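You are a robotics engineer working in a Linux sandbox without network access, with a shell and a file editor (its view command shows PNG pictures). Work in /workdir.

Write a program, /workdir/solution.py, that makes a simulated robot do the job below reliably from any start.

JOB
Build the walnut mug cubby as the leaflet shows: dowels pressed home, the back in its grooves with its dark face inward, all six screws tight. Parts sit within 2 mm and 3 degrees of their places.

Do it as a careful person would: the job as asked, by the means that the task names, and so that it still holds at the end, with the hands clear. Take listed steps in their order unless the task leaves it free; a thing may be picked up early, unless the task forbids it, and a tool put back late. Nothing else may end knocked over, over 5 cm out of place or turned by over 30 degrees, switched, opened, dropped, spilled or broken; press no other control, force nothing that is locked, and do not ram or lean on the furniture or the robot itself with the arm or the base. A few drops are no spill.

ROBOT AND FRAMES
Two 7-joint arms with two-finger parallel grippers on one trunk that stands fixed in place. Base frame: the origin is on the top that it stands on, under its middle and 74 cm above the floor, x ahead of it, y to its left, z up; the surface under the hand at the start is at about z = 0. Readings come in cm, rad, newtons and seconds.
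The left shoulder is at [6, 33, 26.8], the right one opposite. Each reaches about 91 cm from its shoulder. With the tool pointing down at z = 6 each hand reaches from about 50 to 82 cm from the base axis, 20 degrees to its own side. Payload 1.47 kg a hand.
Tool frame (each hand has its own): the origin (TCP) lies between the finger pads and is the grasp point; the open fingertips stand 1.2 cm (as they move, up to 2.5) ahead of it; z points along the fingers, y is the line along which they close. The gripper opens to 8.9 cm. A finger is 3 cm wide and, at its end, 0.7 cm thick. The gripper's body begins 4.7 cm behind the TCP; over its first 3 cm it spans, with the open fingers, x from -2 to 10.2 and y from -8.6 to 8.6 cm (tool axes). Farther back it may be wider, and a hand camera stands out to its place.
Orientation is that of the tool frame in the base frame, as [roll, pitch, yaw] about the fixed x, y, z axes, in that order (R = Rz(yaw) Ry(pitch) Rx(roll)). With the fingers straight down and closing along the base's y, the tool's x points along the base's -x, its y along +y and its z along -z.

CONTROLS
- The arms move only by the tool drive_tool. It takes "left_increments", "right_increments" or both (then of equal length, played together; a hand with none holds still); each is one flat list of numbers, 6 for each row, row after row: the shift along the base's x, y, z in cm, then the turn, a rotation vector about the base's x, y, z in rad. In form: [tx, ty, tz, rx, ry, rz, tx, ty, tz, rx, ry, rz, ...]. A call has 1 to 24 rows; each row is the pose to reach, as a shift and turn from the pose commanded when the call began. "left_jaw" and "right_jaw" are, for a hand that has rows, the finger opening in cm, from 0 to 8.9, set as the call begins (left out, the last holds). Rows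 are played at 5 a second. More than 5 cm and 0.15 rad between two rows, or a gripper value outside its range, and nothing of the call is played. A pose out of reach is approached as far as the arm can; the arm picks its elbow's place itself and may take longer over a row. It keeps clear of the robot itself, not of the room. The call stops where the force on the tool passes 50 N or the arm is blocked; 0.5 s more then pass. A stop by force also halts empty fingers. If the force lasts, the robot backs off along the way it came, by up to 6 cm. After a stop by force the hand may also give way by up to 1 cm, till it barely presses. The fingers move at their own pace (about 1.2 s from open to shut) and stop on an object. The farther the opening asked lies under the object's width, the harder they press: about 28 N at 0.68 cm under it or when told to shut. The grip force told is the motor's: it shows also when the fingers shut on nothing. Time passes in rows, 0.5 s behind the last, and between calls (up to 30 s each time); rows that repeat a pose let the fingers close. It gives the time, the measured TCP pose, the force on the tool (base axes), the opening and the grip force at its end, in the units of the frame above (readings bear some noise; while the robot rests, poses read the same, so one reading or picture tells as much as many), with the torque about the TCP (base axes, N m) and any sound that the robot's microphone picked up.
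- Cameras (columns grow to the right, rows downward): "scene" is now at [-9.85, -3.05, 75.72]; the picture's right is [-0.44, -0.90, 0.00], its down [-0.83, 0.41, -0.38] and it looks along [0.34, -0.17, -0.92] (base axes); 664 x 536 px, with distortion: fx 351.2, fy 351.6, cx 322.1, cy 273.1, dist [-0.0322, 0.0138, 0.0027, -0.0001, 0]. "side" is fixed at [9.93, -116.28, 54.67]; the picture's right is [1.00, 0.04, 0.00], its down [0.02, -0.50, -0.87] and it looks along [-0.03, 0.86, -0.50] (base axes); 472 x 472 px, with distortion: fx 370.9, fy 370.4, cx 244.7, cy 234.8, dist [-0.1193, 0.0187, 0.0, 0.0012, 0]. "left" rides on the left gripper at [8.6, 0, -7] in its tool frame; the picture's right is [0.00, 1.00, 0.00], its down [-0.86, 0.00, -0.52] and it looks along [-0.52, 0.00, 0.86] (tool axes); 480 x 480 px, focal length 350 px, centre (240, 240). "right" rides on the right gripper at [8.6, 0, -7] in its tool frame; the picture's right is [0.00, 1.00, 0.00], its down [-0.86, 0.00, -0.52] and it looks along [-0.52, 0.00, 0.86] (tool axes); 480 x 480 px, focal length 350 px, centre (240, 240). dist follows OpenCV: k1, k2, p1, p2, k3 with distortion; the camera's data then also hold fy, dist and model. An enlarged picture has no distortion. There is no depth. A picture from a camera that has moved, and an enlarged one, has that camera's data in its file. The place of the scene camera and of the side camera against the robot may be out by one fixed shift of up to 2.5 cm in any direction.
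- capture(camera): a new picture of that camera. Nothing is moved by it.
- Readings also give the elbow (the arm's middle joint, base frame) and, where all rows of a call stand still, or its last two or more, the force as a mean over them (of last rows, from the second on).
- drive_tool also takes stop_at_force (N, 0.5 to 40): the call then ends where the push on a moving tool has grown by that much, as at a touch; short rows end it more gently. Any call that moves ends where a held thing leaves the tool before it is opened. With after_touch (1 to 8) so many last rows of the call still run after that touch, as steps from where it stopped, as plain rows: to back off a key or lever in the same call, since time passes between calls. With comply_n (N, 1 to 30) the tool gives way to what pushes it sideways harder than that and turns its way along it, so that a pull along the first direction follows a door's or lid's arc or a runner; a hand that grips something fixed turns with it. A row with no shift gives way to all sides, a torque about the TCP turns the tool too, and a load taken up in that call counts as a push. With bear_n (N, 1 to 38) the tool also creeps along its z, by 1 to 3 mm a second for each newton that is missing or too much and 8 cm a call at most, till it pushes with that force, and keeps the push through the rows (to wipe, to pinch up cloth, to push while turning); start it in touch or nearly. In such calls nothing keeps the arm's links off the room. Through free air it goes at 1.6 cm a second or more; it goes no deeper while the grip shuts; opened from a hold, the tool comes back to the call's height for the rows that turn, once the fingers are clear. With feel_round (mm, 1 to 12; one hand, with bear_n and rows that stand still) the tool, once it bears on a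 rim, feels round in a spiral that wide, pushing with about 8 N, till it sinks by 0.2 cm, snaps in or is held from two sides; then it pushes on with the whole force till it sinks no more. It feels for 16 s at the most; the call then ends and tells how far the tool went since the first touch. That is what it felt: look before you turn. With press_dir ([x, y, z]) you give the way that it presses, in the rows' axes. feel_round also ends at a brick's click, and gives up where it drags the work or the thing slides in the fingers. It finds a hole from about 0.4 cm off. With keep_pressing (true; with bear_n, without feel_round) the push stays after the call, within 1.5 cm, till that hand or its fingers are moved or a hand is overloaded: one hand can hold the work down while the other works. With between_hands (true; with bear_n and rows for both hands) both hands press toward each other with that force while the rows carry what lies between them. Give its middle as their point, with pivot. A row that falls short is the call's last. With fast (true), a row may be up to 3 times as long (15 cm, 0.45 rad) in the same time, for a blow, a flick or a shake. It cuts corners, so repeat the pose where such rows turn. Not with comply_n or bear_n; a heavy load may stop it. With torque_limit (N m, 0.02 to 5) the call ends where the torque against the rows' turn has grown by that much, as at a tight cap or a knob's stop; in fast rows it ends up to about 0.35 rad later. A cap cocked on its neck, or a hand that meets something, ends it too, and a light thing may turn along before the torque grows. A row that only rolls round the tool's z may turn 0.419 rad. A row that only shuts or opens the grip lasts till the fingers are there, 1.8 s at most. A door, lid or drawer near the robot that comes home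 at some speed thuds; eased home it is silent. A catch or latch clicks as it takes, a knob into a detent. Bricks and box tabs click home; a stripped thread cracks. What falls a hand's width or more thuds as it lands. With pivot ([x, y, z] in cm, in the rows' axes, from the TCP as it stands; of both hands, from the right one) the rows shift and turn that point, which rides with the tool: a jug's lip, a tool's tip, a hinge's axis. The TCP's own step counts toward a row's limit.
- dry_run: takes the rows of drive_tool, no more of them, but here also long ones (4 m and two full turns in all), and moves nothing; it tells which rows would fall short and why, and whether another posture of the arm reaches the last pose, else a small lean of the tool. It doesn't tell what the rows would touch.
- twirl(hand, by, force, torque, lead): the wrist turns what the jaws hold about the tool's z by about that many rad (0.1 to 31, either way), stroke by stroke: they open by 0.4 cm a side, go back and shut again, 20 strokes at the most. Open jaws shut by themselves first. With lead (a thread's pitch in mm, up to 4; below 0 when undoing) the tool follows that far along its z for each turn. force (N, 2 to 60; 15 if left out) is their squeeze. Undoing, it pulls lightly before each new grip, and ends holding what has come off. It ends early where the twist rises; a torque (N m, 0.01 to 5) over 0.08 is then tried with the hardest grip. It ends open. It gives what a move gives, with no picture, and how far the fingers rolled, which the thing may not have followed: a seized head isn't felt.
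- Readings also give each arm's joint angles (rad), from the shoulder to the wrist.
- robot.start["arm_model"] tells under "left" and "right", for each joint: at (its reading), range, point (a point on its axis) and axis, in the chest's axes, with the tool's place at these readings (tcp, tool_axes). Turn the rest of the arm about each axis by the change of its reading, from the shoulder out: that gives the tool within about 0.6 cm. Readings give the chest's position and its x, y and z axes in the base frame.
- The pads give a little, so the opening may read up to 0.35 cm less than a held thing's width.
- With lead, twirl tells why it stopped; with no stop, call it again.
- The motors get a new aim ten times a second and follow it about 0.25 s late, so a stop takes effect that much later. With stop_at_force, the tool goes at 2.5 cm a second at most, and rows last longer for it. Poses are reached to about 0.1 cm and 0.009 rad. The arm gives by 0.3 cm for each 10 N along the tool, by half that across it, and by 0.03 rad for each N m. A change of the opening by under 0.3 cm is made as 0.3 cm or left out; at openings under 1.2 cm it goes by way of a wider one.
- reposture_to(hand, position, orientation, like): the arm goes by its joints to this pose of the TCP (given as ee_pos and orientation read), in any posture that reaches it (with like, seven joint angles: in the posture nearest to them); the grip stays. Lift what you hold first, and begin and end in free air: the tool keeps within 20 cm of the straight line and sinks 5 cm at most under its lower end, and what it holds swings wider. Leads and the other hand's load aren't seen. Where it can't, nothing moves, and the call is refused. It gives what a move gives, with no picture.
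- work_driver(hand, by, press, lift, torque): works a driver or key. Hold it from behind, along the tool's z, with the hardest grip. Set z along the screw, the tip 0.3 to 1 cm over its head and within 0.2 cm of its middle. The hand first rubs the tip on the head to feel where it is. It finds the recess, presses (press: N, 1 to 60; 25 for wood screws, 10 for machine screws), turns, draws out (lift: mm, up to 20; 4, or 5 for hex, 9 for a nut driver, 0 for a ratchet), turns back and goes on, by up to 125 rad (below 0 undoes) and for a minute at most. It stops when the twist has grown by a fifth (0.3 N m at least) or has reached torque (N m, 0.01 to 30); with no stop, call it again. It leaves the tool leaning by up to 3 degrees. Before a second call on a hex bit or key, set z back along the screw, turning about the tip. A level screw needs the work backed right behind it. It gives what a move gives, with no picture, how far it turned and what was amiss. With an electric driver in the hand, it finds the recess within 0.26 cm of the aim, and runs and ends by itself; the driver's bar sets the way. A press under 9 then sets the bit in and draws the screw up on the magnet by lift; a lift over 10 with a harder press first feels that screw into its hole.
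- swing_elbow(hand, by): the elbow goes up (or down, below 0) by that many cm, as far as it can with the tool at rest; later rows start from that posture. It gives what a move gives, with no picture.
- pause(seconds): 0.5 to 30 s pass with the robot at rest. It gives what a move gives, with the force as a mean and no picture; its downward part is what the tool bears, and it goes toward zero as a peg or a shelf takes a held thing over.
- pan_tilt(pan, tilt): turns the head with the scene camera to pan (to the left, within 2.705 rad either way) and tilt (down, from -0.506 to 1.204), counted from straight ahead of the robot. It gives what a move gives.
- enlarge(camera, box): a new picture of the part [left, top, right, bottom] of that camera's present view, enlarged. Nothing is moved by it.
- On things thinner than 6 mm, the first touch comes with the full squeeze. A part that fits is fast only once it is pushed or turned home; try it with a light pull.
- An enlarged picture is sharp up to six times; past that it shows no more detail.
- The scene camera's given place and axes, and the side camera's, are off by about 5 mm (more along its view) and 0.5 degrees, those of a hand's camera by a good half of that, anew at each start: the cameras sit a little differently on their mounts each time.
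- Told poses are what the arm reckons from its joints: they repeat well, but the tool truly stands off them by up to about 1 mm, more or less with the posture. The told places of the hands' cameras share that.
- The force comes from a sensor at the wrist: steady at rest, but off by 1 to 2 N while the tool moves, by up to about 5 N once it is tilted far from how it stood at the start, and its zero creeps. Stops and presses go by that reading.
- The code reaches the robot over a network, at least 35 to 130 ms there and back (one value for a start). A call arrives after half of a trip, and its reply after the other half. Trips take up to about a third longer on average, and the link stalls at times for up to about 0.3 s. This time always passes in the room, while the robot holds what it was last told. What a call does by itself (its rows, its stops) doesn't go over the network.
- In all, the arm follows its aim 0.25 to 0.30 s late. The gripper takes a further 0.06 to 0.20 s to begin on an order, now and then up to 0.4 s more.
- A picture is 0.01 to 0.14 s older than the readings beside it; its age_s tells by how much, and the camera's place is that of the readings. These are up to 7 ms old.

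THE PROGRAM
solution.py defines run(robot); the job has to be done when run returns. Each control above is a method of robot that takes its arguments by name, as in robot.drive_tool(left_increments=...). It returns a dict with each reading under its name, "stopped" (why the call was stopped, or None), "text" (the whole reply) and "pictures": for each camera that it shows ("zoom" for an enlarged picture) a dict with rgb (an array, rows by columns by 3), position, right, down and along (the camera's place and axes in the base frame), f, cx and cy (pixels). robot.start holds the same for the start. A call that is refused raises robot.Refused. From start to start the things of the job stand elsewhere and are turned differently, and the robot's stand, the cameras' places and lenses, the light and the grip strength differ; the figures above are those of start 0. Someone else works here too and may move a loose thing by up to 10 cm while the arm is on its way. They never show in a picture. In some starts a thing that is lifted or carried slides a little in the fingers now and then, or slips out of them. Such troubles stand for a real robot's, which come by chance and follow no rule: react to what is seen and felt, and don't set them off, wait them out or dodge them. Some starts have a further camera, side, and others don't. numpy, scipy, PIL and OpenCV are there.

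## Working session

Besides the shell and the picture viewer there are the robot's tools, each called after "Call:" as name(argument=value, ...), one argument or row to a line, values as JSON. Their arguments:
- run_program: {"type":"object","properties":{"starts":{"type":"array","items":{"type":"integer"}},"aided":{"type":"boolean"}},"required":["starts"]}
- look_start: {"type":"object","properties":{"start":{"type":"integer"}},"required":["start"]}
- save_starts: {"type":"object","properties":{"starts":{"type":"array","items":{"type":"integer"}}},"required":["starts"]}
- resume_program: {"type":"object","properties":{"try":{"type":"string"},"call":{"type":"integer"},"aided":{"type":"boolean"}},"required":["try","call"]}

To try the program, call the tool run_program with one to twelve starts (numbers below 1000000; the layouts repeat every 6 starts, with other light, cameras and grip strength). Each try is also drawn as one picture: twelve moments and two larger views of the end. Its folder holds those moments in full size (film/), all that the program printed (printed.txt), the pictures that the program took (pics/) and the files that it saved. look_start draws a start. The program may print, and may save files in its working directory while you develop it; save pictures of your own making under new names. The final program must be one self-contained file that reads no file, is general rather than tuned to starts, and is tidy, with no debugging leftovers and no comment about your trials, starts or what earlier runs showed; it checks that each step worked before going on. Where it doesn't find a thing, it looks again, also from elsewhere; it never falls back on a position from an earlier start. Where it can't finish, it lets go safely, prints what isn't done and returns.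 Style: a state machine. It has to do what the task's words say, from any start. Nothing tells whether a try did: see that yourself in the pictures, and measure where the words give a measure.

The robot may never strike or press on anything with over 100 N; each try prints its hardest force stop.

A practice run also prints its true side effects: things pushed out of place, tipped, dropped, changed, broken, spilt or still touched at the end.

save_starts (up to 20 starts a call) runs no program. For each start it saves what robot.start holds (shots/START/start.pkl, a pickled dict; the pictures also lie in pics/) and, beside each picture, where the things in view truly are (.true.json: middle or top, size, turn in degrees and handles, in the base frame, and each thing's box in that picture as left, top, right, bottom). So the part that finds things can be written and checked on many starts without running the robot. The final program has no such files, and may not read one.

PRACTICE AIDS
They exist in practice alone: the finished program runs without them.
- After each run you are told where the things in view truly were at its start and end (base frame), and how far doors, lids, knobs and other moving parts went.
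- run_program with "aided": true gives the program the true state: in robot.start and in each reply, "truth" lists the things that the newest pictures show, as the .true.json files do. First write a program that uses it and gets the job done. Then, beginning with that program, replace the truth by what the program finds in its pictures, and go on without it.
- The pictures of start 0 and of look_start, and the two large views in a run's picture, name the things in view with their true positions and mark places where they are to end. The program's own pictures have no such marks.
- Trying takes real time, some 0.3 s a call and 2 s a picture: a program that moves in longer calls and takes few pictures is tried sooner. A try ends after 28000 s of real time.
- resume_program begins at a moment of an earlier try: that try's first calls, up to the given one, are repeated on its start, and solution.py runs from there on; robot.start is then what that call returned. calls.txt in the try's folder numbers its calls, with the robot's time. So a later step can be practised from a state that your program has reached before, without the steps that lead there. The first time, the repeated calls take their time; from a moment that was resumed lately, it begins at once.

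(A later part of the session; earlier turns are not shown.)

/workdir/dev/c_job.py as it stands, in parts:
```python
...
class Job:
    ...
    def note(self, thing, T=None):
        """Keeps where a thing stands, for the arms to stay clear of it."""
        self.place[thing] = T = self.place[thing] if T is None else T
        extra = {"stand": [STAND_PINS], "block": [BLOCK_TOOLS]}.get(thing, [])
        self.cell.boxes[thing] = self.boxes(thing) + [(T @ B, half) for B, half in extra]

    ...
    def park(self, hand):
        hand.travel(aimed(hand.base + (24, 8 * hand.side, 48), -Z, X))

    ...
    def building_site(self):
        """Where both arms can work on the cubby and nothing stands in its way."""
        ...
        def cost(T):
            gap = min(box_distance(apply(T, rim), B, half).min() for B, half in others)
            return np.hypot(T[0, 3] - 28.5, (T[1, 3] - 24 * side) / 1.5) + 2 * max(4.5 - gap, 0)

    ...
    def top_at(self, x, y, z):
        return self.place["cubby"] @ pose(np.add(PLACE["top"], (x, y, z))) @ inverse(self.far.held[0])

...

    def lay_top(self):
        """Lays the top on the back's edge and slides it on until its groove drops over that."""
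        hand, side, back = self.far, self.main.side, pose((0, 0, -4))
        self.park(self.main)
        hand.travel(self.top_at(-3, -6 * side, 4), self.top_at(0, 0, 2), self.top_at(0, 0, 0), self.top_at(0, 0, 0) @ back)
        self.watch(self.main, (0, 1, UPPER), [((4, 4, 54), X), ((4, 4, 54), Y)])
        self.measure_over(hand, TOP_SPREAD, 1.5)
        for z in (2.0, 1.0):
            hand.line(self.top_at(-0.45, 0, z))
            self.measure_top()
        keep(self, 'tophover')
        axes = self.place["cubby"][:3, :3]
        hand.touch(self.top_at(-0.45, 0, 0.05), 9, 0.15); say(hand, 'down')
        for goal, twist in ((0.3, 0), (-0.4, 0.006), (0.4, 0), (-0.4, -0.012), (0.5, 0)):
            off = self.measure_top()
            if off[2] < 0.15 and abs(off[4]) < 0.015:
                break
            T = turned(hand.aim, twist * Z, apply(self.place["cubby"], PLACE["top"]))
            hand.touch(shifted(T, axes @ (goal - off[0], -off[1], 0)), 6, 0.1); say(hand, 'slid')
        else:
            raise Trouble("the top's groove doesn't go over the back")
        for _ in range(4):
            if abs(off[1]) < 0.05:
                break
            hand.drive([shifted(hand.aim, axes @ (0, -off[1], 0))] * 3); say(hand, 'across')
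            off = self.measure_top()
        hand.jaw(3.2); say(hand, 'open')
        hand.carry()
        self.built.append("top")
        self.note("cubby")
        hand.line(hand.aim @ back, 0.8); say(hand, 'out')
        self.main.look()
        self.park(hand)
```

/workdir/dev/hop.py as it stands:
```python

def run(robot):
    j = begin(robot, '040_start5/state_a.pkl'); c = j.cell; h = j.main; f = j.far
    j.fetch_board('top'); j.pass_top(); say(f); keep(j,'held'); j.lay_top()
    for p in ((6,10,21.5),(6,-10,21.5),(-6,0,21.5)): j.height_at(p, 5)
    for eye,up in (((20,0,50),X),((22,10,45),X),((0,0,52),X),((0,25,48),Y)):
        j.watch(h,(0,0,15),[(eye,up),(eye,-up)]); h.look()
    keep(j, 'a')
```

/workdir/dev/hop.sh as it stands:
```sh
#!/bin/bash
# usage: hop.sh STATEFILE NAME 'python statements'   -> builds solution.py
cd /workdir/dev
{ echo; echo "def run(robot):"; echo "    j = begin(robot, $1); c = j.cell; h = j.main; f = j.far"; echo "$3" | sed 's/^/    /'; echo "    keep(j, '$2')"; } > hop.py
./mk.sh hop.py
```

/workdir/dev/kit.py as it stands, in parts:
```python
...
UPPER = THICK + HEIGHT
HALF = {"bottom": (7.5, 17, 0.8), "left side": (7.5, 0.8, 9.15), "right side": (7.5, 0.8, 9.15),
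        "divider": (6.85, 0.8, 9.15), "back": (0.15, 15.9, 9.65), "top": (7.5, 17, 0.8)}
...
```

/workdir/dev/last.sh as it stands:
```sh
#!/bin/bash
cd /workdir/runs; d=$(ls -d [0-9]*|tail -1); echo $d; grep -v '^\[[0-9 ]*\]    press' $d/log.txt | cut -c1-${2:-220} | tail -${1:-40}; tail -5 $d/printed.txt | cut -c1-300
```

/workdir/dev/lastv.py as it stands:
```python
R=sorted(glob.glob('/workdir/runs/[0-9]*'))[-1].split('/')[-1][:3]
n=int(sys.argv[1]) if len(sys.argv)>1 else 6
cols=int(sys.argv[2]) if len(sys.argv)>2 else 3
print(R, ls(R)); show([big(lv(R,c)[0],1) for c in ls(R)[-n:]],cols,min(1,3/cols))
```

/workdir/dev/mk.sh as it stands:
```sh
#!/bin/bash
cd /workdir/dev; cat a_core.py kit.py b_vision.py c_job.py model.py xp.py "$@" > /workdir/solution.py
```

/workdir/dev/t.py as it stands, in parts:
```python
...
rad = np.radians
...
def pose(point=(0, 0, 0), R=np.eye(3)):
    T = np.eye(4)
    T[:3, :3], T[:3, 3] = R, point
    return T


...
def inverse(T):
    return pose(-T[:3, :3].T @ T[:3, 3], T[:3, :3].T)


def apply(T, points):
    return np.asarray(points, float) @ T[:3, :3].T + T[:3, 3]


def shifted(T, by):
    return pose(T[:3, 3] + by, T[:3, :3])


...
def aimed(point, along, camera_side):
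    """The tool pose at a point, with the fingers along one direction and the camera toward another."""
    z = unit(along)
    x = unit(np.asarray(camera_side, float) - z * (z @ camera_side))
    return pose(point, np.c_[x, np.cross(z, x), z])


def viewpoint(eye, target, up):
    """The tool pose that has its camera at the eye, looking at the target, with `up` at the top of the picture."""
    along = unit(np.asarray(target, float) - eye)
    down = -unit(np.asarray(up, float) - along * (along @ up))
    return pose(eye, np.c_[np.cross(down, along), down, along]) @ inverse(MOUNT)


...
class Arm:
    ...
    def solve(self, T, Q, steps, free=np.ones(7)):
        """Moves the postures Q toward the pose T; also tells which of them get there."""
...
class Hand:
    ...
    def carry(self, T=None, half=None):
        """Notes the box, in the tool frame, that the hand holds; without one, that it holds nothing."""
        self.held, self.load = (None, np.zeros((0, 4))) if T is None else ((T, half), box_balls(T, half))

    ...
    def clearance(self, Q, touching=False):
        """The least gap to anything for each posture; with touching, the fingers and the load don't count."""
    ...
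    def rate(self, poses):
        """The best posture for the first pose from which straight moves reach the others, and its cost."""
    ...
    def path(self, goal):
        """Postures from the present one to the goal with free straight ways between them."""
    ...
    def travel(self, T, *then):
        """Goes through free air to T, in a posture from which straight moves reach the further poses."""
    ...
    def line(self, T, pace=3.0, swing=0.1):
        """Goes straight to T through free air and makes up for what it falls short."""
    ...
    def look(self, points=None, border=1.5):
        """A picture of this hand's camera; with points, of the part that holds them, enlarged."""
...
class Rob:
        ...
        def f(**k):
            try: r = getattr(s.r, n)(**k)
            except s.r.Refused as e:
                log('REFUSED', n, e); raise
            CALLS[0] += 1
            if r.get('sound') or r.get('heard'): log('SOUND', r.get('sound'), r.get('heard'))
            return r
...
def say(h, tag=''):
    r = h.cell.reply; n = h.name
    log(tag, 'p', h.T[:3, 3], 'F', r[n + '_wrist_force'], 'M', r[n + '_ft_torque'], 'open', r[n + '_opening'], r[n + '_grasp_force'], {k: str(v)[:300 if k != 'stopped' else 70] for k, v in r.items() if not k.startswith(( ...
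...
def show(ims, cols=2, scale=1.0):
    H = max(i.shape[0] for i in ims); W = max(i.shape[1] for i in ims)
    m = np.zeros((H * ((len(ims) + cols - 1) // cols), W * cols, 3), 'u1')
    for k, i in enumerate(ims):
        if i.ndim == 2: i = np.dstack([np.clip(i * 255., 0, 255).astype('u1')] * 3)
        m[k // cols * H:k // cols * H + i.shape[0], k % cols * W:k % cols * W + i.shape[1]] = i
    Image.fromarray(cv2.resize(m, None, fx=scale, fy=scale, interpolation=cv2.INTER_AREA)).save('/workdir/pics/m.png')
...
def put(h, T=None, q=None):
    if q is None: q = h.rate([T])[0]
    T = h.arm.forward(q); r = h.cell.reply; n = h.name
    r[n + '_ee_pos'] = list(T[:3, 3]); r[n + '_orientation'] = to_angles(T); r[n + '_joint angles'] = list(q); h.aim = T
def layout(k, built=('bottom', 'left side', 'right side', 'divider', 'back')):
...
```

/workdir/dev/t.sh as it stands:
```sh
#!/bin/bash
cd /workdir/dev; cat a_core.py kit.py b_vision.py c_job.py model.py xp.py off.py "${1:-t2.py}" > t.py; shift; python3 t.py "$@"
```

```bash
cd /workdir/dev; ./last.sh 40 200
```

```text
043_start5
[740 1195] track rack [ 0.129 -0.201  0.095] share 0.765 [0.698] doubt [0.03  0.013 0.001]
[745 1200] track rack [-0.015 -0.025 -0.145] share 0.887 [0.684] doubt [0.011 0.009 0.001]
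[747 1202] in rack top [-0.114 -0.006 -0.001  0.001 -0.    -0.001] 1 1 [0.085 0.121 0.049 0.009 0.002 0.001]
[749 1206] at board p [22.34 79.26 14.5 ] F [ 1.   0.6 -0.4] M [-0.09  0.16 -0.01] open 3.2 0.1 {}
[750 1207] short [-0.004 -0.    -0.039]
[751 1209] lifted p [22.29 79.26 19.5 ] F [ 0.9  0.6 -6.1] M [-0.09  0.13 -0.02] open 1.58 28.5 {}
[763 1233] held left [ 0.176  0.039 -0.33   0.008  0.012 -0.005] share 0.903 0.903 doubt [0.318 0.06  0.195 0.005 0.008 0.004]
[766 1235] held left [-0.362  0.029  0.01   0.002 -0.003  0.003] share 0.965 0.96 doubt [0.014 0.021 0.027 0.002 0.001 0.001]
[769 1241] took p [ 41.77 -10.67  43.9 ] F [ 2.   5.5 -0.1] M [ 0.06 -0.03  0.57] open 1.58 28 {}
[769 1241] giver p [41.51  5.09 44.01] F [ 0.3  0.4 -6.5] M [ 0.09 -0.08  0.02] open 1.58 28.2 {}
[771 1243]  p [ 41.73 -10.69  43.84] F [2.4 5.2 0. ] M [-0.56 -0.21  0.61] open 1.58 28.2 {}
[771 1243] KEEP held
[785 1279] over [-0.126  0.015  0.08   0.01  -0.042 -0.003 -0.01   0.034 -0.   ] [0.553 0.773] 181 (-2.52 -6.27 24.59 | -0.75 -0.00 -2.18) [0.275 0.099 0.423 0.029 0.012 0.02  0.04  0.043 0.001]
[788 1281] over [ 0.387  0.055 -0.408  0.011 -0.024  0.007 -0.    -0.    -0.   ] [0.947 1.   ] 19 (-0.70 -0.32 22.53 | -0.58 0.65 -1.48) [0.041 0.067 0.052 0.006 0.001 0.005 0.    0.    0.   ]
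[791 1284] over [-0.078  0.002  0.06   0.005  0.001  0.002 -0.    -0.     0.   ] [0.908 0.962] 26 (-0.36 0.05 21.72 | -0.32 0.13 -0.13) [0.041 0.064 0.052 0.006 0.001 0.006 0.    0.    0.   ]
[791 1284] KEEP tophover
[792 1286] down p [20.66 15.18 20.81] F [ 0.8  2.  -0.9] M [-0.24 -0.42 -0.24] open 1.58 28.1 {}
[794 1287] over [ 0.024 -0.001  0.018 -0.004 -0.    -0.003 -0.     0.     0.   ] [0.918 0.214] 28 (-0.42 0.01 21.17 | 0.23 -1.25 -0.15) [0.049 0.067 0.059 0.007 0.001 0.006 0.    0.    0.   ]
[795 1290] slid p [21.27 15.16 20.67] F [-2.8  1.8 -1.2] M [ 0.06  0.08 -0.26] open 1.58 27.5 {}
[797 1291] over [ 0.072 -0.015 -0.034  0.    -0.001  0.001  0.     0.     0.   ] [0.928 0.   ] 0 (0.11 0.02 20.87 | 0.14 -0.14 -0.10) [0.053 0.066 0.052 0.006 0.001 0.006 0.    0.    0.   ]
[798 1293] slid p [21.05 15.05 20.66] F [ 1.4  2.3 -3.7] M [-0.09 -0.02 -0.35] open 1.58 27.7 {'stopped': 'stopped in row 5 (right hand): the force on the tool changed by as muc'}
[800 1294] over [-0.014  0.01   0.032  0.001  0.001 -0.001  0.     0.     0.   ] [0.917 0.   ] 0 (-0.09 -0.07 20.86 | 0.04 -0.15 -0.06) [0.053 0.066 0.052 0.006 0.001 0.006 0.    0.    0.   ]
[801 1296] slid p [21.28 15.15 20.67] F [ 0.6  2.4 -4.5] M [-0.16  0.15 -0.15] open 1.58 27.8 {'stopped': 'stopped in row 5 (right hand): the force on the tool changed by as muc'}
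[803 1297] over [ 0.047 -0.005 -0.045 -0.002 -0.001  0.     0.     0.     0.   ] [0.939 0.   ] 0 (0.04 0.05 20.87 | 0.09 -0.16 0.20) [0.053 0.066 0.052 0.006 0.001 0.006 0.    0.    0.   ]
[804 1299] slid p [20.9  15.15 20.71] F [ 5.   2.5 -4.2] M [-0.12  0.21 -0.04] open 1.58 28.1 {}
[806 1300] over [-0.053  0.004  0.036 -0.001  0.002 -0.001 -0.    -0.    -0.   ] [0.915 0.308] 13 (-0.18 -0.02 20.90 | 0.01 -0.17 -0.41) [0.047 0.066 0.052 0.006 0.001 0.006 0.    0.    0.   ]
[807 1302] slid p [21.09 15.2  20.67] F [-3.5  2.4 -3.8] M [-0.12  0.18 -0.2 ] open 1.58 27.6 {}
    j.fetch_board('top'); j.pass_top(); say(f); keep(j,'held'); j.lay_top()
                                                                ~~~~~~~~~^^
  File "solution.py", line 1369, in lay_top
    raise Trouble("the top's groove doesn't go over the back")
<run_path>.Trouble: the top's groove doesn't go over the back
```

```bash
cd /workdir/dev; sed -i 's/if off\[2\] < 0.15 and abs(off\[4\]) < 0.015:/if off[2] < 0.33 and abs(off[4]) < 0.011:/; s/self.measure_over(hand, TOP_SPREAD, 1.5)/self.measure_over(hand, TOP_SPREAD, 3.0)/; s/((0.3, 0), (-0.4, 0.006)/((0.2, 0), (-0.4, 0.006)/' c_job.py
./hop.sh "'043_start5/state_held.pkl'" a "j.lay_top()
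for p in ((6,10,21.5),(6,-10,21.5),(-6,0,21.5)): j.height_at(p, 5)
for eye,up in (((20,0,50),X),((22,10,45),X),((0,0,52),X),((0,25,48),Y)):
    j.watch(h,(0,0,15),[(eye,up),(eye,-up)]); h.look()"
```

```text
(no output)
```

Call:
resume_program(
  try="043_start5",
  call=771,
)

```text
start 5: the program crashed; ended at 1297 s after 30 calls; force stops 0; side effects: none; picture: runs/044_start5/film.png
truly, at the start (base frame, cm): cubby bottom middle [21.4, 25.7, 0.8], turned -96.0 degrees; cubby side middle [24.2, 73.5, 8.3], turned 17.0 degrees; cubby side middle [27.4, 63.0, 8.3], turned 17.0 degrees; cubby divider middle [25.8, 68.2, 7.7], turned 17.0 degrees; cubby back middle [28.9, 57.9, 10.5], turned 17.0 degrees; cubby top middle [22.5, 79.3, 8.3], turned 17.0 degrees; wooden dowel middle [11.6, -2.9, 3.0], turned -82.0 degrees; wooden dowel middle [12.0, -5.9, 3.0], turned -82.0 degrees; wooden dowel middle [13.3, -14.8, 3.0], turned -82.0 degrees; wooden dowel middle [13.8, -17.8, 3.0], turned -82.0 degrees; wooden dowel middle [15.4, -8.4, 3.0], turned -82.0 degrees; wooden dowel middle [15.9, -11.4, 3.0], turned -82.0 degrees; cross screwdriver middle [31.0, -5.9, 10.1], turned -90.0 degrees; electric cross screwdriver middle [30.9, -14.3, 15.9], turned -90.0 degrees; way bar (green end pushed in: it drives in; red: o middle [30.4, -14.3, 10.8], slid to 0.5 (shut -0.5, open 0.5); board holder middle [25.6, 68.7, 2.0], turned -73.0 degrees
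truly, at the end (base frame, cm): cubby bottom middle [28.1, 24.1, 0.8], turned -91.0 degrees; cubby side middle [28.4, 40.3, 10.8], turned 112.0 degrees; cubby side middle [27.7, 7.9, 10.8], turned -109.0 degrees; cubby divider middle [27.4, 24.1, 10.8], turned -156.0 degrees; cubby back middle [34.6, 23.9, 10.7], turned -91.0 degrees; cubby top middle [28.1, 24.1, 20.7], turned -91.0 degrees; cross screwdriver middle [31.0, -5.9, 10.1], turned -90.0 degrees; electric cross screwdriver middle [30.9, -14.3, 15.9], turned -90.0 degrees; screw stand middle [14.1, -10.1, 1.6], turned -82.0 degrees; way bar (green end pushed in: it drives in; red: o middle [30.4, -14.3, 10.8], slid to 0.5 (shut -0.5, open 0.5); tool block middle [31.0, -10.0, 3.5], turned -90.0 degrees; electric cross screwdriver shaft middle [31.0, -14.3, 5.5], turned to -0.0 degrees (shut 0.0, open 360.0); leaflet middle [54.7, 22.4, 13.3], turned -106.0 degrees
truly, parts that move: way bar (green end pushed in: it drives in; red: o slides from -5 (shut) to 5 (open) mm: 5 at the start, 5 to 5 on the way, 5 at the end; electric cross screwdriver shaft turns from 0 (shut) to 360 (open) degrees: -0 at the start, -0 to -0 on the way, -0 at the end
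Traceback (most recent call last):
  File "solution.py", line 1463, in run
    j.lay_top()
    ~~~~~~~~~^^
  File "solution.py", line 1381, in lay_top
    self.park(hand)
    ~~~~~~~~~^^^^^^
  File "solution.py", line 942, in park
    hand.travel(aimed(hand.base + (24, 8 * hand.side, 48), -Z, X))
    ~~~~~~~~~~~^^^^^^^^^^^^^^^^^^^^^^^^^^^^^^^^^^^^^^^^^^^^^^^^^^^
  File "solution.py", line 1455, in _tv
    _travel(s, T, *then)
    ~~~~~~~^^^^^^^^^^^^^
  File "solution.py", line 410, in travel
    way = self.path(goal)
  File "solution.py", line 365, in path
    return self.wander(start, goal, lambda a, b: free(a, b, 2.5))
           ~~~~~~~~~~~^^^^^^^^^^^^^^^^^^^^^^^^^^^^^^^^^^^^^^^^^^^
  File "solution.py", line 386, in wander
    raise Trouble(f"the {self.name} hand finds no free way")
<run_path>.Trouble: the right hand finds no free way
```

```bash
cd /workdir/dev; ./last.sh 40 200; ./t.sh lastv.py 6 3
```

```text
044_start5
[785 1280] over [-0.082  0.017  0.052  0.01  -0.039 -0.004  0.    -0.02  -0.   ] [0.526 0.753] 178 (-2.57 -6.22 24.63 | -0.57 0.14 -2.12) [0.276 0.098 0.422 0.029 0.012 0.02  0.04  0.043 0.001]
[788 1283] over [ 0.334  0.058 -0.393  0.012 -0.021  0.004 -0.    -0.    -0.   ] [0.941 1.   ] 19 (-0.68 -0.31 22.53 | -0.60 0.64 -1.41) [0.042 0.066 0.052 0.006 0.001 0.005 0.    0.    0.   ]
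[791 1285] over [-0.049 -0.014  0.074  0.003 -0.001  0.008 -0.     0.     0.   ] [0.907 0.679] 28 (-0.41 0.03 21.70 | -0.08 0.26 -0.04) [0.041 0.064 0.052 0.006 0.001 0.006 0.    0.    0.   ]
[791 1285] KEEP tophover
[792 1287] down p [20.7  15.15 20.75] F [ 0.6  2.9 -0.4] M [-0.26 -0.32 -0.27] open 1.58 28 {}
[794 1288] over [-0.016  0.003  0.005 -0.005 -0.    -0.005 -0.     0.     0.   ] [0.924 0.56 ] 25 (-0.37 0.01 21.16 | 0.37 -1.52 -0.22) [0.051 0.068 0.062 0.008 0.001 0.007 0.    0.    0.   ]
[795 1291] slid p [21.28 15.11 20.66] F [ 0.1  3.6 -1.5] M [-0.17  0.31 -0.23] open 1.58 27.8 {'stopped': 'stopped in row 6 (right hand): the force on the tool changed by as muc'}
[797 1292] over [ 0.093 -0.003 -0.056  0.005  0.001  0.001  0.     0.     0.   ] [0.939 0.   ] 0 (0.07 0.02 20.87 | 0.10 -0.18 0.05) [0.053 0.066 0.052 0.006 0.001 0.006 0.    0.    0.   ]
[798 1294] open p [21.28 15.06 20.52] F [ 0.5  2.2 -0.4] M [ 0.04 -0.06 -0.11] open 3.2 0 {}
[799 1296] out p [19.14 11.73 20.51] F [ 0.4  2.9 -0.5] M [ 0.06 -0.06 -0.18] open 3.2 0.1 {}
    return self.wander(start, goal, lambda a, b: free(a, b, 2.5))
           ~~~~~~~~~~~^^^^^^^^^^^^^^^^^^^^^^^^^^^^^^^^^^^^^^^^^^^
  File "solution.py", line 386, in wander
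    raise Trouble(f"the {self.name} hand finds no free way")
<run_path>.Trouble: the right hand finds no free way
044 [785, 788, 791, 794, 797, 801]
```

View /workdir/pics/m.png

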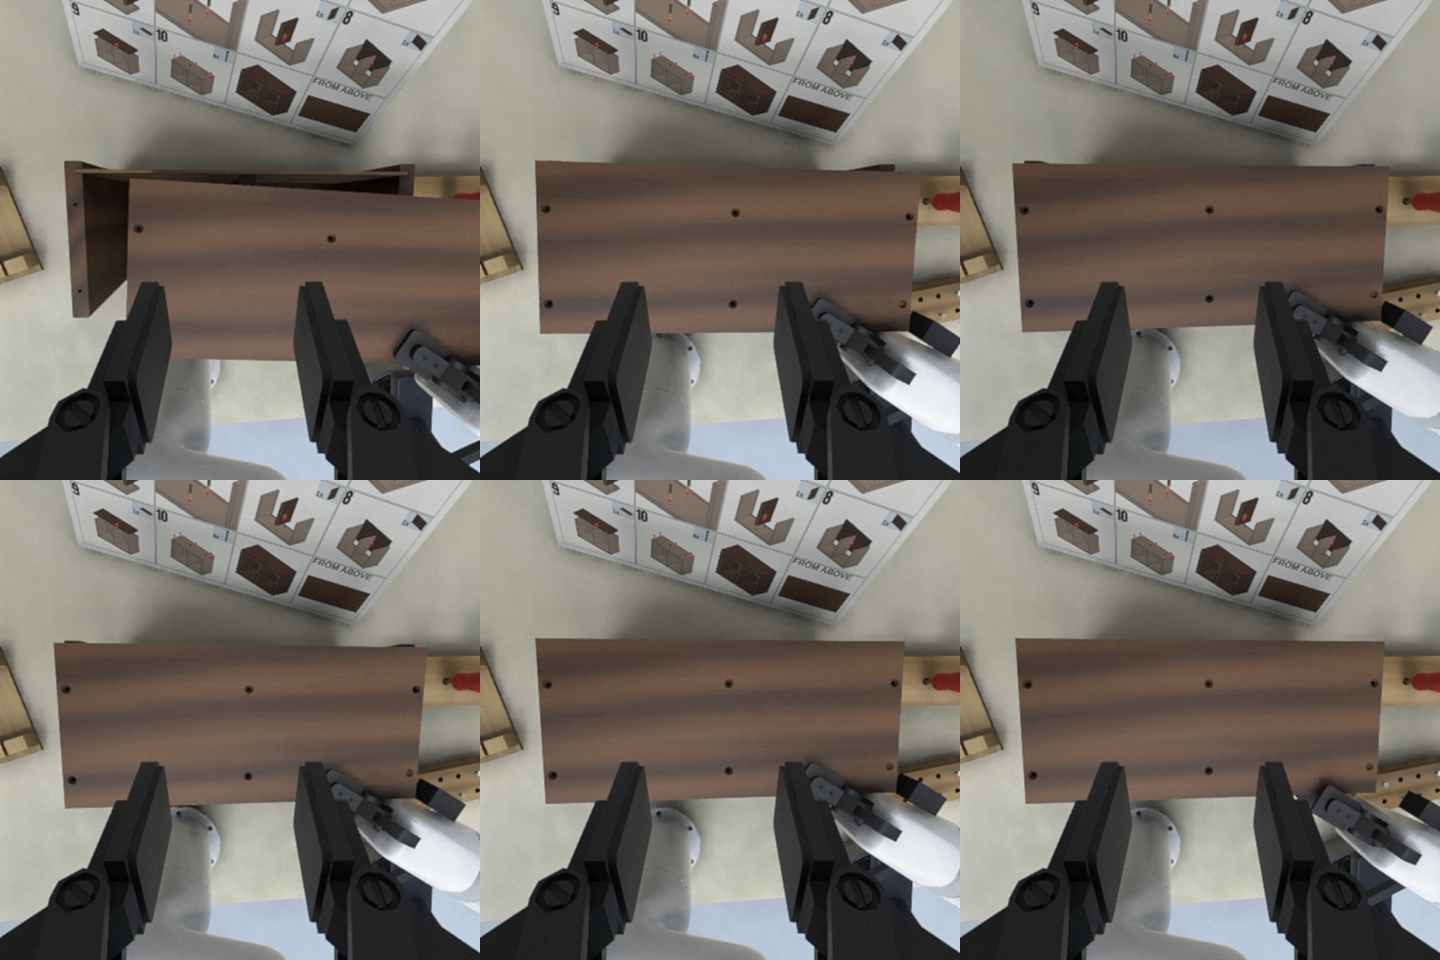

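```bash
cd /workdir/dev
sed -i 's/hand, side, back = self.far, self.main.side, pose((0, 0, -4))/hand, side, back = self.far, self.main.side, pose((0, 0, -6.5))/; s/self.top_at(-3, -6 \* side, 4)/self.top_at(-2.5, -3 * side, 4)/; s/self.watch(self.main, (0, 1, UPPER), \[((4, 4, 54), X), ((4, 4, 54), Y)\])/self.watch(self.main, (0, -1, UPPER), [((4, 2, 55), X), ((4, 4, 55), Y)])/' c_job.py
cat > t2.py <<'EOF'
import time
for k in (0,1,2,3,4,5):
    j = layout(k); j.racked=[]; j.note('rack'); f=j.far; side=j.main.side; h=j.main
    for dx,dy in ((0,0),(-.8,0.8),(.8,-.8),(-.8,-.8)):
        j.built=j.built[:5]; j.note('cubby', shifted(j.building_site(), (dx,dy,0)))
        put(h, aimed(h.base + (24, 8 * h.side, 48), -Z, X))
        grip = aimed((-7.1, -9.3 * side, 0), (np.cos(rad(55)), side * np.sin(rad(55)), 0), -X)
        f.carry(inverse(grip), HALF['top']); j.cell.reply[f.name+'_opening']=1.6
        out=j.top_at(0, 0, 0) @ pose((0,0,-6.5))
        q,c=f.rate([j.top_at(-2.5, -3 * side, 4), j.top_at(0, 0, 2), j.top_at(0, 0, 0), out])
        if not np.isfinite(c): print(k,dx,dy,'unreachable'); continue
        put(f,q=q)
        T = j.place["cubby"] @ np.diag((1, side, 1, 1))
        W=viewpoint(apply(T,(4,2,55)),apply(T,(0,-1,UPPER)),T[:3,0]); qh,ch=h.rate([W]); put(h,q=qh)
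        Q,g=f.arm.solve(out,[q],30); put(f,q=Q[0]); f.carry(); j.built.append('top'); j.note('cubby'); j.cell.reply[f.name+'_opening']=3.2
        t=time.time()
        goal,cg=f.rate([aimed(f.base + (24, 8 * f.side, 48), -Z, X)])
        try: way=f.path(goal); n=len(way)
        except Trouble as e: n=e
        print(k,dx,dy,round(c,2),round(ch,2),'gap',f.clearance(f.q[None]),n,round(time.time()-t,1))
EOF
time ./t.sh t2.py
```

```text
0 0 0 1.1 0.34 gap [1.49] the left hand finds no free way 18.5
0 -0.8 0.8 0.56 0.36 gap [0.946] the left hand finds no free way 17.2
0 0.8 -0.8 0.32 0.32 gap [1.49] the left hand finds no free way 19.6
0 -0.8 -0.8 0.82 0.34 gap [0.85] the left hand finds no free way 16.7
1 0 0 1.08 0.33 gap [1.49] 3 8.6
1 -0.8 0.8 0.3 0.33 gap [1.49] the right hand finds no free way 18.8
1 0.8 -0.8 0.32 0.33 gap [1.49] 3 3.5
1 -0.8 -0.8 0.31 0.35 gap [1.49] 3 7.3
2 0 0 1.08 0.33 gap [1.49] the right hand finds no free way 19.5
2 -0.8 0.8 0.3 0.33 gap [1.49] the right hand finds no free way 17.1
2 0.8 -0.8 0.32 0.34 gap [1.49] 3 4.1
2 -0.8 -0.8 0.31 0.35 gap [1.49] the right hand finds no free way 15.6
3 0 0 1.4 0.39 gap [0.321] 3 1.1
3 -0.8 0.8 0.81 0.39 gap [0.408] 3 3.9
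3 0.8 -0.8 0.69 0.38 gap [0.265] 4 1.4
3 -0.8 -0.8 unreachable
4 0 0 1.08 0.33 gap [1.49] 3 7.5
4 -0.8 0.8 0.3 0.33 gap [1.49] the right hand finds no free way 12.9
4 0.8 -0.8 0.32 0.33 gap [1.49] 3 1.9
4 -0.8 -0.8 0.31 0.35 gap [1.49] 3 4.4
5 0 0 1.08 0.32 gap [1.49] the right hand finds no free way 14.5
5 -0.8 0.8 0.3 0.32 gap [1.49] the right hand finds no free way 12.0
5 0.8 -0.8 0.32 0.33 gap [1.49] 3 9.9
5 -0.8 -0.8 0.31 0.35 gap [1.49] the right hand finds no free way 13.4
real	4m19.221s
user	4m16.525s
sys	0m1.609s
```

```bash
cd /workdir/dev; sed -i 's/2 \* max(4.5 - gap, 0)/2 * max(3.8 - gap, 0)/' c_job.py
cat > t2.py <<'EOF'
import time
for k in (0,1,3):
    j = layout(k); j.racked=[]; j.note('rack'); f=j.far; side=j.main.side; h=j.main
    for dx,dy in ((0,0),(-.8,0.8),(-.8,-.8)):
        j.built=j.built[:5]; j.note('cubby', shifted(j.building_site(), (dx,dy,0)))
        put(h, aimed(h.base + (24, 8 * h.side, 48), -Z, X))
        grip = aimed((-7.1, -9.3 * side, 0), (np.cos(rad(55)), side * np.sin(rad(55)), 0), -X)
        f.carry(inverse(grip), HALF['top']); j.cell.reply[f.name+'_opening']=1.6
        out=j.top_at(0, 0, 0) @ pose((0,0,-6.5)); up=shifted(out,7*Z); away=shifted(up,(6,-14*side,8))
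        q,c=f.rate([j.top_at(-2.5, -3 * side, 4), j.top_at(0, 0, 2), j.top_at(0, 0, 0), out,up,away])
        if not np.isfinite(c): print(k,dx,dy,'unreachable'); continue
        put(f,q=q)
        T = j.place["cubby"] @ np.diag((1, side, 1, 1))
        W=viewpoint(apply(T,(4,2,55)),apply(T,(0,-1,UPPER)),T[:3,0]); qh,ch=h.rate([W]); put(h,q=qh)
        Q=[q]; f.carry(); j.built.append('top'); j.note('cubby'); j.cell.reply[f.name+'_opening']=3.2; gaps=[]
        for P in (out,up,away): Q,g=f.arm.solve(P,Q,30); gaps.append(f.clearance(Q)[0])
        put(f,q=Q[0]); 
        t=time.time()
        goal,cg=f.rate([aimed(f.base + (24, 8 * f.side, 48), -Z, X)])
        try: way=f.path(goal); n=len(way)
        except Trouble as e: n=e
        print(k,j.place['cubby'][:2,3],round(c,2),round(ch,2),'gap',np.array(gaps),q.round(1),n,round(time.time()-t,1))
EOF
time ./t.sh t2.py
```

```text
0 [ 26.5 -24. ] 1.07 0.35 gap [1.49  3.257 1.709] [ 1.5 -0.3  0.   2.9 -2.6  1.1  1.3] 2 0.1
0 [ 25.7 -23.2] 0.77 0.37 gap [1.391 2.152 1.46 ] [ 1.6 -0.3  0.   2.9 -2.5  1.1  1.3] 2 0.1
0 [ 25.7 -24.8] 0.73 0.35 gap [1.49  2.814 2.112] [ 1.6 -0.3  0.   2.8 -2.5  1.1  1.3] 2 0.1
1 [28.5 24. ] 2.14 0.33 gap [1.49  3.257 1.422] [ 1.8 -0.3 -0.4  2.9 -2.7  1.1  1.2] 2 0.1
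1 [27.7 24.8] 1.48 0.33 gap [1.49  3.257 2.048] [ 1.5 -0.3  0.   2.8 -2.6  1.1  1.3] 2 0.1
1 [27.7 23.2] 1.6 0.35 gap [1.49  3.257 1.083] [ 1.8 -0.4 -0.4  2.9 -2.6  1.1  1.2] 2 0.1
3 [26. 23.] 1.2 0.37 gap [1.434 2.196 1.31 ] [ 1.5 -0.3  0.   2.9 -2.5  1.1  1.3] 2 0.1
3 [25.2 23.8] 0.97 0.37 gap [0.901 2.188 1.493] [ 1.6 -0.3  0.   2.9 -2.5  1.1  1.2] 2 0.1
3 [25.2 22.2] 1.44 0.39 gap [0.378 1.074 1.147] [ 1.6 -0.4  0.   2.9 -2.5  1.1  1.2] 2 0.1
real	0m5.279s
user	0m5.037s
sys	0m0.336s
```

```bash
cd /workdir/dev; sed -i 's/up=shifted(out,7\*Z); away=shifted(up,(6,-14\*side,8))/up=shifted(out,7*Z); away=shifted(up,(10,-6*side,6))/' t2.py; time ./t.sh t2.py
```

```text
0 [ 26.5 -24. ] 2.57 0.35 gap [1.49  3.257 6.048] [ 1.5 -0.3  0.   2.9 -2.6  1.1  1.3] 2 0.1
0 [ 25.7 -23.2] 1.66 0.37 gap [1.391 2.152 5.183] [ 1.6 -0.3  0.   2.9 -2.5  1.1  1.3] 2 0.1
0 [ 25.7 -24.8] 1.59 0.35 gap [1.49  2.814 6.544] [ 1.6 -0.3  0.   2.8 -2.5  1.1  1.3] 2 0.1
1 [28.5 24. ] 3.78 0.33 gap [1.49  3.257 5.642] [ 1.8 -0.3 -0.4  2.9 -2.7  1.1  1.2] 2 0.1
1 [27.7 24.8] 2.7 0.33 gap [1.49  3.257 5.981] [ 1.9 -0.3 -0.4  2.8 -2.6  1.1  1.2] 2 0.1
1 [27.7 23.2] 2.82 0.35 gap [1.49  3.257 4.78 ] [ 1.8 -0.4 -0.4  2.9 -2.6  1.1  1.2] 2 0.1
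3 [26. 23.] 2.43 0.37 gap [1.434 2.196 5.094] [ 1.5 -0.3  0.   2.9 -2.5  1.1  1.3] 2 0.1
3 [25.2 23.8] 1.61 0.37 gap [0.901 2.188 5.601] [ 1.6 -0.3  0.   2.9 -2.5  1.1  1.2] 2 0.1
3 [25.2 22.2] 1.8 0.39 gap [0.378 1.074 4.294] [ 1.6 -0.4  0.   2.9 -2.5  1.1  1.2] 2 0.1
real	0m4.329s
user	0m4.393s
sys	0m0.157s
```

```bash
cd /workdir/dev; sed -i 's/up=shifted(out,7\*Z); away=shifted(up,(10,-6\*side,6))/up=shifted(out,7*Z); away=shifted(up,(3,-5*side,4))/' t2.py; time ./t.sh t2.py
```

```text
0 [ 26.5 -24. ] 1.07 0.35 gap [1.49  3.257 5.035] [ 1.5 -0.3  0.   2.9 -2.6  1.1  1.3] 2 0.1
0 [ 25.7 -23.2] 0.43 0.37 gap [1.391 2.152 4.218] [ 1.6 -0.3  0.   2.9 -2.5  1.1  1.3] 2 0.1
0 [ 25.7 -24.8] 0.53 0.35 gap [1.49  2.814 4.249] [ 1.6 -0.3  0.   2.8 -2.5  1.1  1.3] 2 0.1
1 [28.5 24. ] 1.08 0.33 gap [1.49  3.257 5.49 ] [ 1.4 -0.3  0.   2.8 -2.7  1.   1.3] 2 0.1
1 [27.7 24.8] 0.42 0.33 gap [1.49  3.257 6.032] [ 1.5 -0.3  0.   2.8 -2.6  1.1  1.3] 2 0.1
1 [27.7 23.2] 0.4 0.35 gap [1.49  3.257 4.554] [ 1.5 -0.3  0.   2.9 -2.6  1.   1.3] 2 0.1
3 [26. 23.] 1.07 0.37 gap [1.434 2.196 4.07 ] [ 1.5 -0.3  0.   2.9 -2.5  1.1  1.3] 2 0.1
3 [25.2 23.8] 0.7 0.37 gap [0.901 2.188 3.757] [ 1.6 -0.3  0.   2.9 -2.5  1.1  1.2] 2 0.1
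3 [25.2 22.2] 0.72 0.39 gap [0.378 1.074 3.23 ] [ 1.6 -0.4  0.   2.9 -2.5  1.1  1.2] 2 0.1
real	0m5.005s
user	0m5.061s
sys	0m0.163s
```

```bash
cd /workdir/dev; python3 - <<'EOF'
s=open('c_job.py').read()
s=s.replace('''        hand, side, back = self.far, self.main.side, pose((0, 0, -6.5))
        self.park(self.main)
        hand.travel(self.top_at(-2.5, -3 * side, 4), self.top_at(0, 0, 2), self.top_at(0, 0, 0), self.top_at(0, 0, 0) @ back)
''','''        hand, side = self.far, self.main.side
        self.park(self.main)
        hand.travel(self.top_at(-2.5, -3 * side, 4), self.top_at(0, 0, 2), self.top_at(0, 0, 0), *self.way_out(self.top_at(0, 0, 0)))
''')
s=s.replace('''        hand.line(hand.aim @ back, 0.8); say(hand, 'out')
        self.main.look()
''','''        for T, pace in zip(self.way_out(hand.aim), (0.8, 3, 3)):
            hand.line(T, pace); say(hand, 'out')
        self.main.look()
''')
s=s.replace('''    def lay_top(self):''','''    def way_out(self, T):
        """The far hand's way from the top's front edge into free air."""
        return [shifted(T @ pose((0, 0, -6.5)), by) for by in ((0, 0, 0), (0, 0, 7), (3, -5 * self.main.side, 11))]

    def lay_top(self):''')
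open('c_job.py','w').write(s)
EOF
./hop.sh "'043_start5/state_held.pkl'" a "j.lay_top()
for p in ((6,10,21.5),(6,-10,21.5),(-6,0,21.5)): j.height_at(p, 5)
keep(j,'top'); h.jaw(WIDE_OPEN)
for eye,up in (((20,0,50),X),((22,10,45),X),((0,0,52),X),((0,25,48),Y)):
    j.watch(h,(0,0,15),[(eye,up),(eye,-up)]); h.look()
D=j.place['driver'][:3,3]
for eye in ((0,0,48),(-14,8,40),(0,16,40)):
    h.travel(viewpoint(D+eye,D+(0,0,15),X)); h.look(); h.look(corners(*j.boxes('driver')[0]),3)"
```

```text
(no output)
```

Call:
resume_program(
  try="043_start5",
  call=771,
)

```text
start 5: the program crashed; ended at 1265 s after 6 calls; force stops 1, the hardest at 50 N; side effects: mug cubby top is still touched; picture: runs/045_start5/film.png
truly, at the start (base frame, cm): cubby bottom middle [21.4, 25.7, 0.8], turned -96.0 degrees; cubby side middle [24.2, 73.5, 8.3], turned 17.0 degrees; cubby side middle [27.4, 63.0, 8.3], turned 17.0 degrees; cubby divider middle [25.8, 68.2, 7.7], turned 17.0 degrees; cubby back middle [28.9, 57.9, 10.5], turned 17.0 degrees; cubby top middle [22.5, 79.3, 8.3], turned 17.0 degrees; wooden dowel middle [11.6, -2.9, 3.0], turned -82.0 degrees; wooden dowel middle [12.0, -5.9, 3.0], turned -82.0 degrees; wooden dowel middle [13.3, -14.8, 3.0], turned -82.0 degrees; wooden dowel middle [13.8, -17.8, 3.0], turned -82.0 degrees; wooden dowel middle [15.4, -8.4, 3.0], turned -82.0 degrees; wooden dowel middle [15.9, -11.4, 3.0], turned -82.0 degrees; cross screwdriver middle [31.0, -5.9, 10.1], turned -90.0 degrees; electric cross screwdriver middle [30.9, -14.3, 15.9], turned -90.0 degrees; way bar (green end pushed in: it drives in; red: o middle [30.4, -14.3, 10.8], slid to 0.5 (shut -0.5, open 0.5); board holder middle [25.6, 68.7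, 2.0], turned -73.0 degrees
truly, at the end (base frame, cm): cubby bottom middle [28.0, 24.1, 0.8], turned -91.0 degrees; cubby side middle [28.4, 40.3, 10.8], turned 179.0 degrees; cubby side middle [27.7, 7.9, 10.8], turned -133.0 degrees; cubby divider middle [27.4, 24.1, 10.8], turned -169.0 degrees; cubby back middle [34.6, 23.9, 10.7], turned -91.0 degrees; cubby top middle [56.7, -16.3, 35.1], turned -172.0 degrees; electric cross screwdriver middle [30.9, -14.3, 15.9], turned -90.0 degrees; cross screwdriver middle [31.0, -5.9, 10.1], turned -90.0 degrees; way bar (green end pushed in: it drives in; red: o middle [30.4, -14.3, 10.8], slid to 0.5 (shut -0.5, open 0.5); electric cross screwdriver shaft middle [31.0, -14.3, 5.5], turned to -0.0 degrees (shut 0.0, open 360.0); tool block middle [31.0, -10.0, 3.5], turned -90.0 degrees
truly, parts that move: way bar (green end pushed in: it drives in; red: o slides from -5 (shut) to 5 (open) mm: 5 at the start, 5 to 5 on the way, 5 at the end; electric cross screwdriver shaft turns from 0 (shut) to 360 (open) degrees: -0 at the start, -0 to -0 on the way, -0 at the end
Traceback (most recent call last):
  File "solution.py", line 1468, in run
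    j.lay_top()
    ~~~~~~~~~^^
  File "solution.py", line 1357, in lay_top
    hand.travel(self.top_at(-2.5, -3 * side, 4), self.top_at(0, 0, 2), self.top_at(0, 0, 0), *self.way_out(self.top_at(0, 0, 0)))
    ~~~~~~~~~~~^^^^^^^^^^^^^^^^^^^^^^^^^^^^^^^^^^^^^^^^^^^^^^^^^^^^^^^^^^^^^^^^^^^^^^^^^^^^^^^^^^^^^^^^^^^^^^^^^^^^^^^^^^^^^^^^^^
  File "solution.py", line 1460, in _tv
    _travel(s, T, *then)
    ~~~~~~~^^^^^^^^^^^^^
  File "solution.py", line 411, in travel
    if all(self.sweep(q) for q in way[1:]):
       ~~~^^^^^^^^^^^^^^^^^^^^^^^^^^^^^^^^
  File "solution.py", line 411, in <genexpr>
    if all(self.sweep(q) for q in way[1:]):
           ~~~~~~~~~~^^^
  File "solution.py", line 1436, in _sw
    r = _sweep(s, goal)
  File "solution.py", line 425, in sweep
    raise Trouble(f"the {self.name} hand met something on its way")
<run_path>.Trouble: the right hand met something on its way
```

```bash
cd /workdir/dev; ./last.sh 40 200; ./t.sh lastv.py 10 4
```

```text
045_start5
  File "solution.py", line 1436, in _sw
    r = _sweep(s, goal)
  File "solution.py", line 425, in sweep
    raise Trouble(f"the {self.name} hand met something on its way")
<run_path>.Trouble: the right hand met something on its way
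045 []grep: 045_start5/log.txt: No such file or directory
Traceback (most recent call last):
  File "/workdir/dev/t.py", line 1523, in <module>
    print(R, ls(R)); show([big(lv(R,c)[0],1) for c in ls(R)[-n:]],cols,min(1,3/cols))
                     ~~~~^^^^^^^^^^^^^^^^^^^^^^^^^^^^^^^^^^^^^^^^^^^^^^^^^^^^^^^^^^^^
  File "/workdir/dev/t.py", line 1493, in show
    H = max(i.shape[0] for i in ims); W = max(i.shape[1] for i in ims)
ValueError: max() iterable argument is empty
```

View /workdir/pics/m.png

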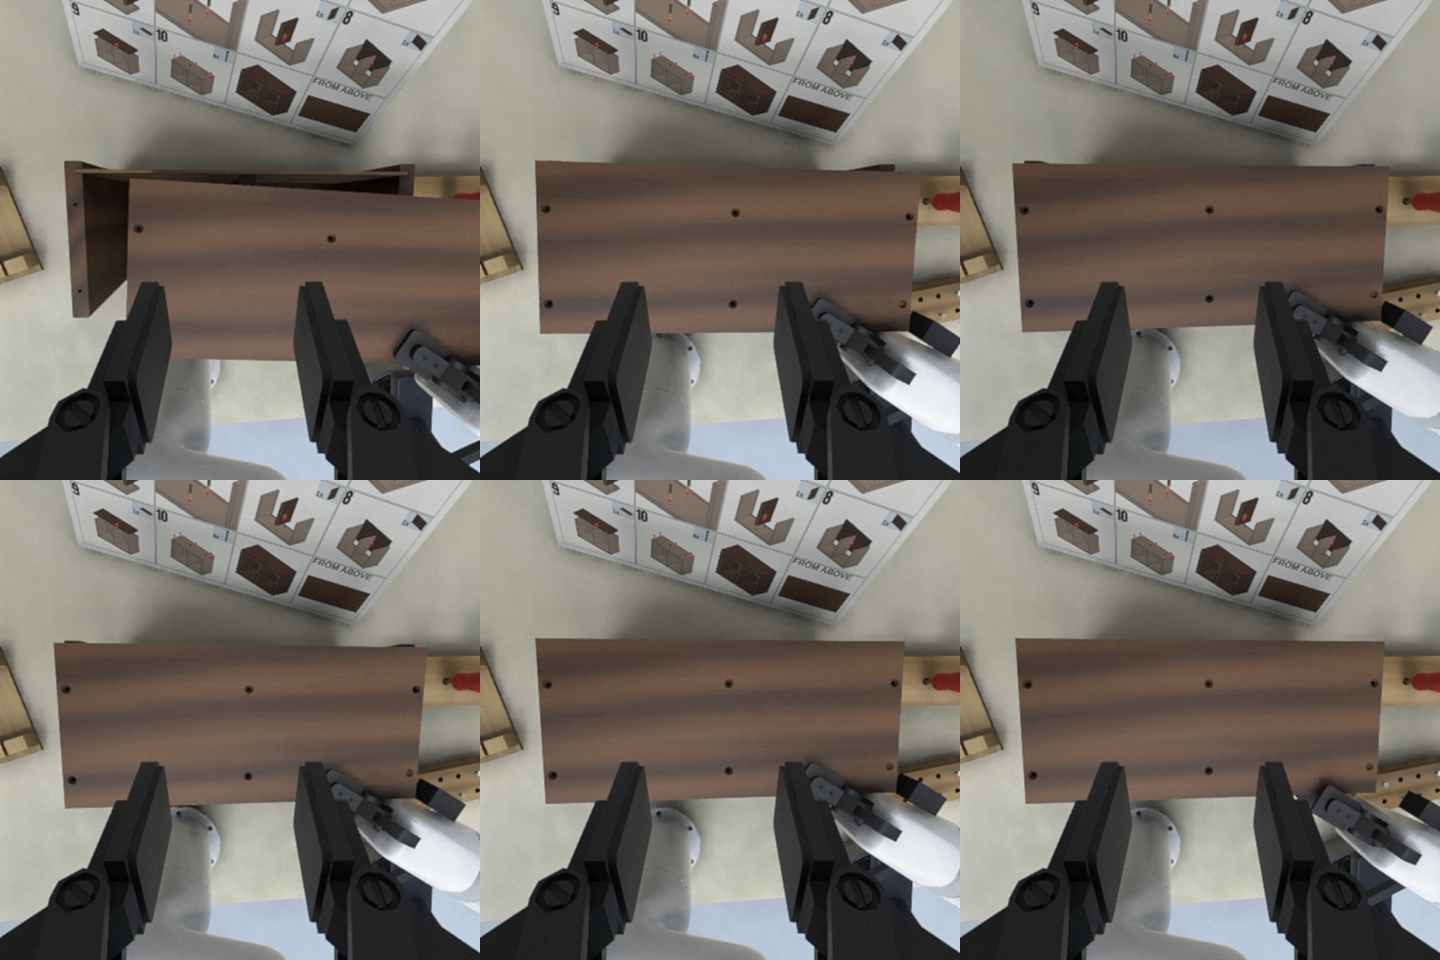

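View /workdir/runs/045_start5/film.png

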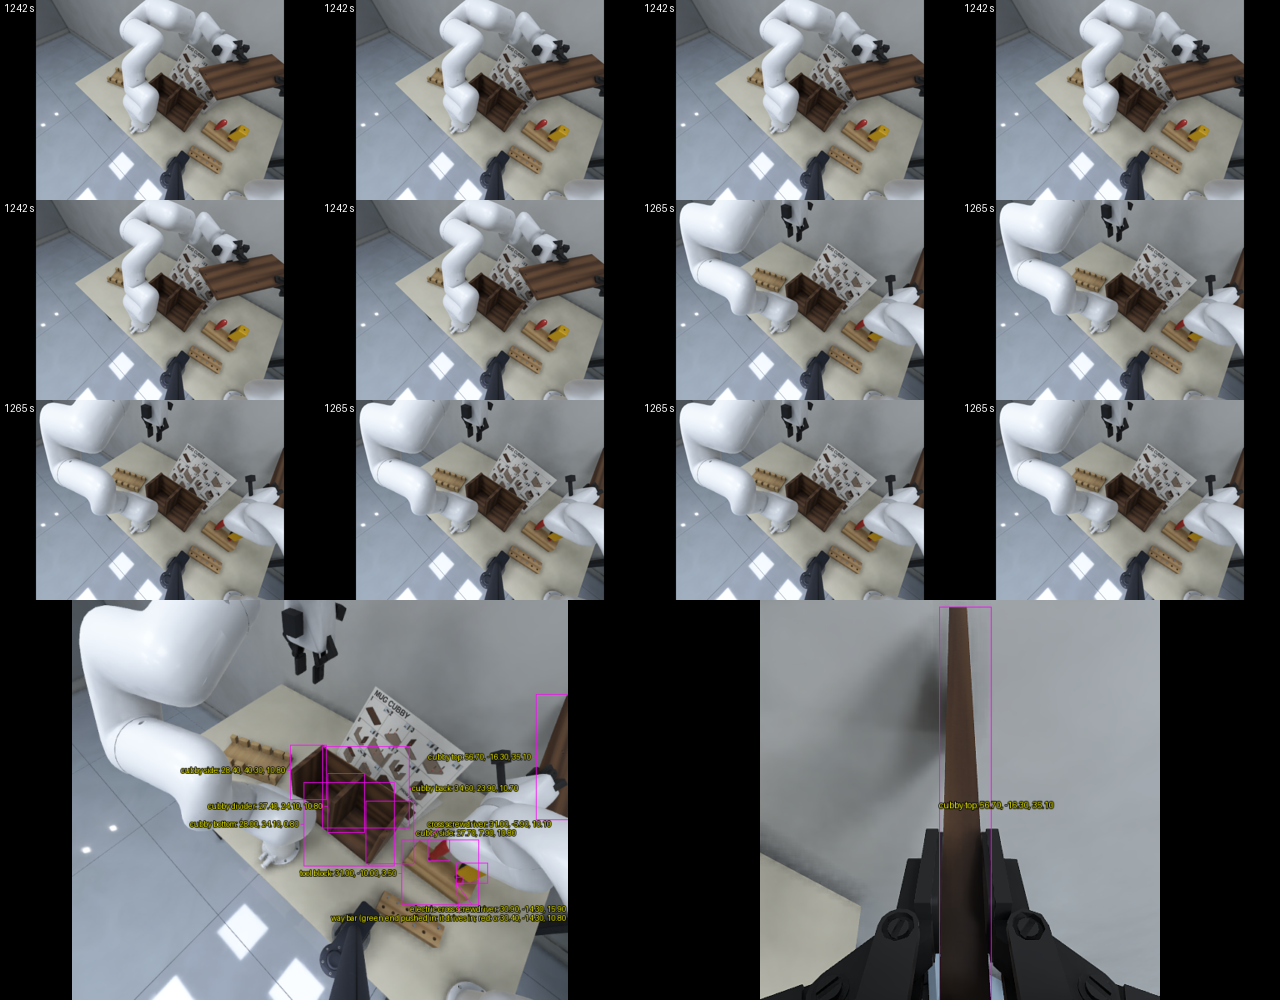

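```bash
cd /workdir/runs; tail -8 045_start5/calls.txt | cut -c1-400
```

```text
770 1242.1 s drive_tool
771 1243.2 s drive_tool
772 1246.8 s drive_tool
773 1247.6 s reposture_to
774 1256.5 s drive_tool
775 1257.8 s reposture_to
776 1262.0 s drive_tool
777 1264.7 s drive_tool
```

```bash
cd /workdir/dev; cat > t2.py <<'EOF'
ims=[]
for k in range(6):
    st=pickle.load(open(f'/workdir/shots/{k}/start.pkl','rb')); p=st['pictures']['scene']
    im=np.ascontiguousarray(p['rgb']); R=np.array([p['right'],p['down'],p['along']]); 
    K=np.array([[p['f'],0,p['cx']],[0,p.get('fy',p['f']),p['cy']],[0,0,1.]]); d=np.array(p.get('dist',[0]*5),float)
    def pr(P):
        C=(np.array(P,float)-p['position'])@R.T; ok=(C[:,2]>1)&(np.abs(C[:,:2]/C[:,2:]).max(1)<1.2)
        return cv2.projectPoints(C[ok],np.zeros(3),np.zeros(3),K,d)[0][:,0] if ok.any() else []
    for x,col in ((65,(255,0,0)),(70,(0,255,0)),(75,(0,0,255))):
        for u in pr([(x,y,0) for y in range(-130,131,4)]): cv2.circle(im,tuple(int(v) for v in u),1,col,-1)
    for y,col in ((100,(255,0,255)),(-100,(255,0,255))):
        for u in pr([(x,y,0) for x in range(-20,80,4)]): cv2.circle(im,tuple(int(v) for v in u),1,col,-1)
    ims.append(im); print(k, list(st['pictures']))
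show(ims,3,.85)
EOF
./t.sh t2.py
```

```text
0 ['scene', 'right', 'left', 'side']
1 ['scene', 'right', 'left', 'side']
2 ['scene', 'right', 'left', 'side']
3 ['scene', 'right', 'left', 'side']
4 ['scene', 'right', 'left', 'side']
5 ['scene', 'right', 'left', 'side']
```

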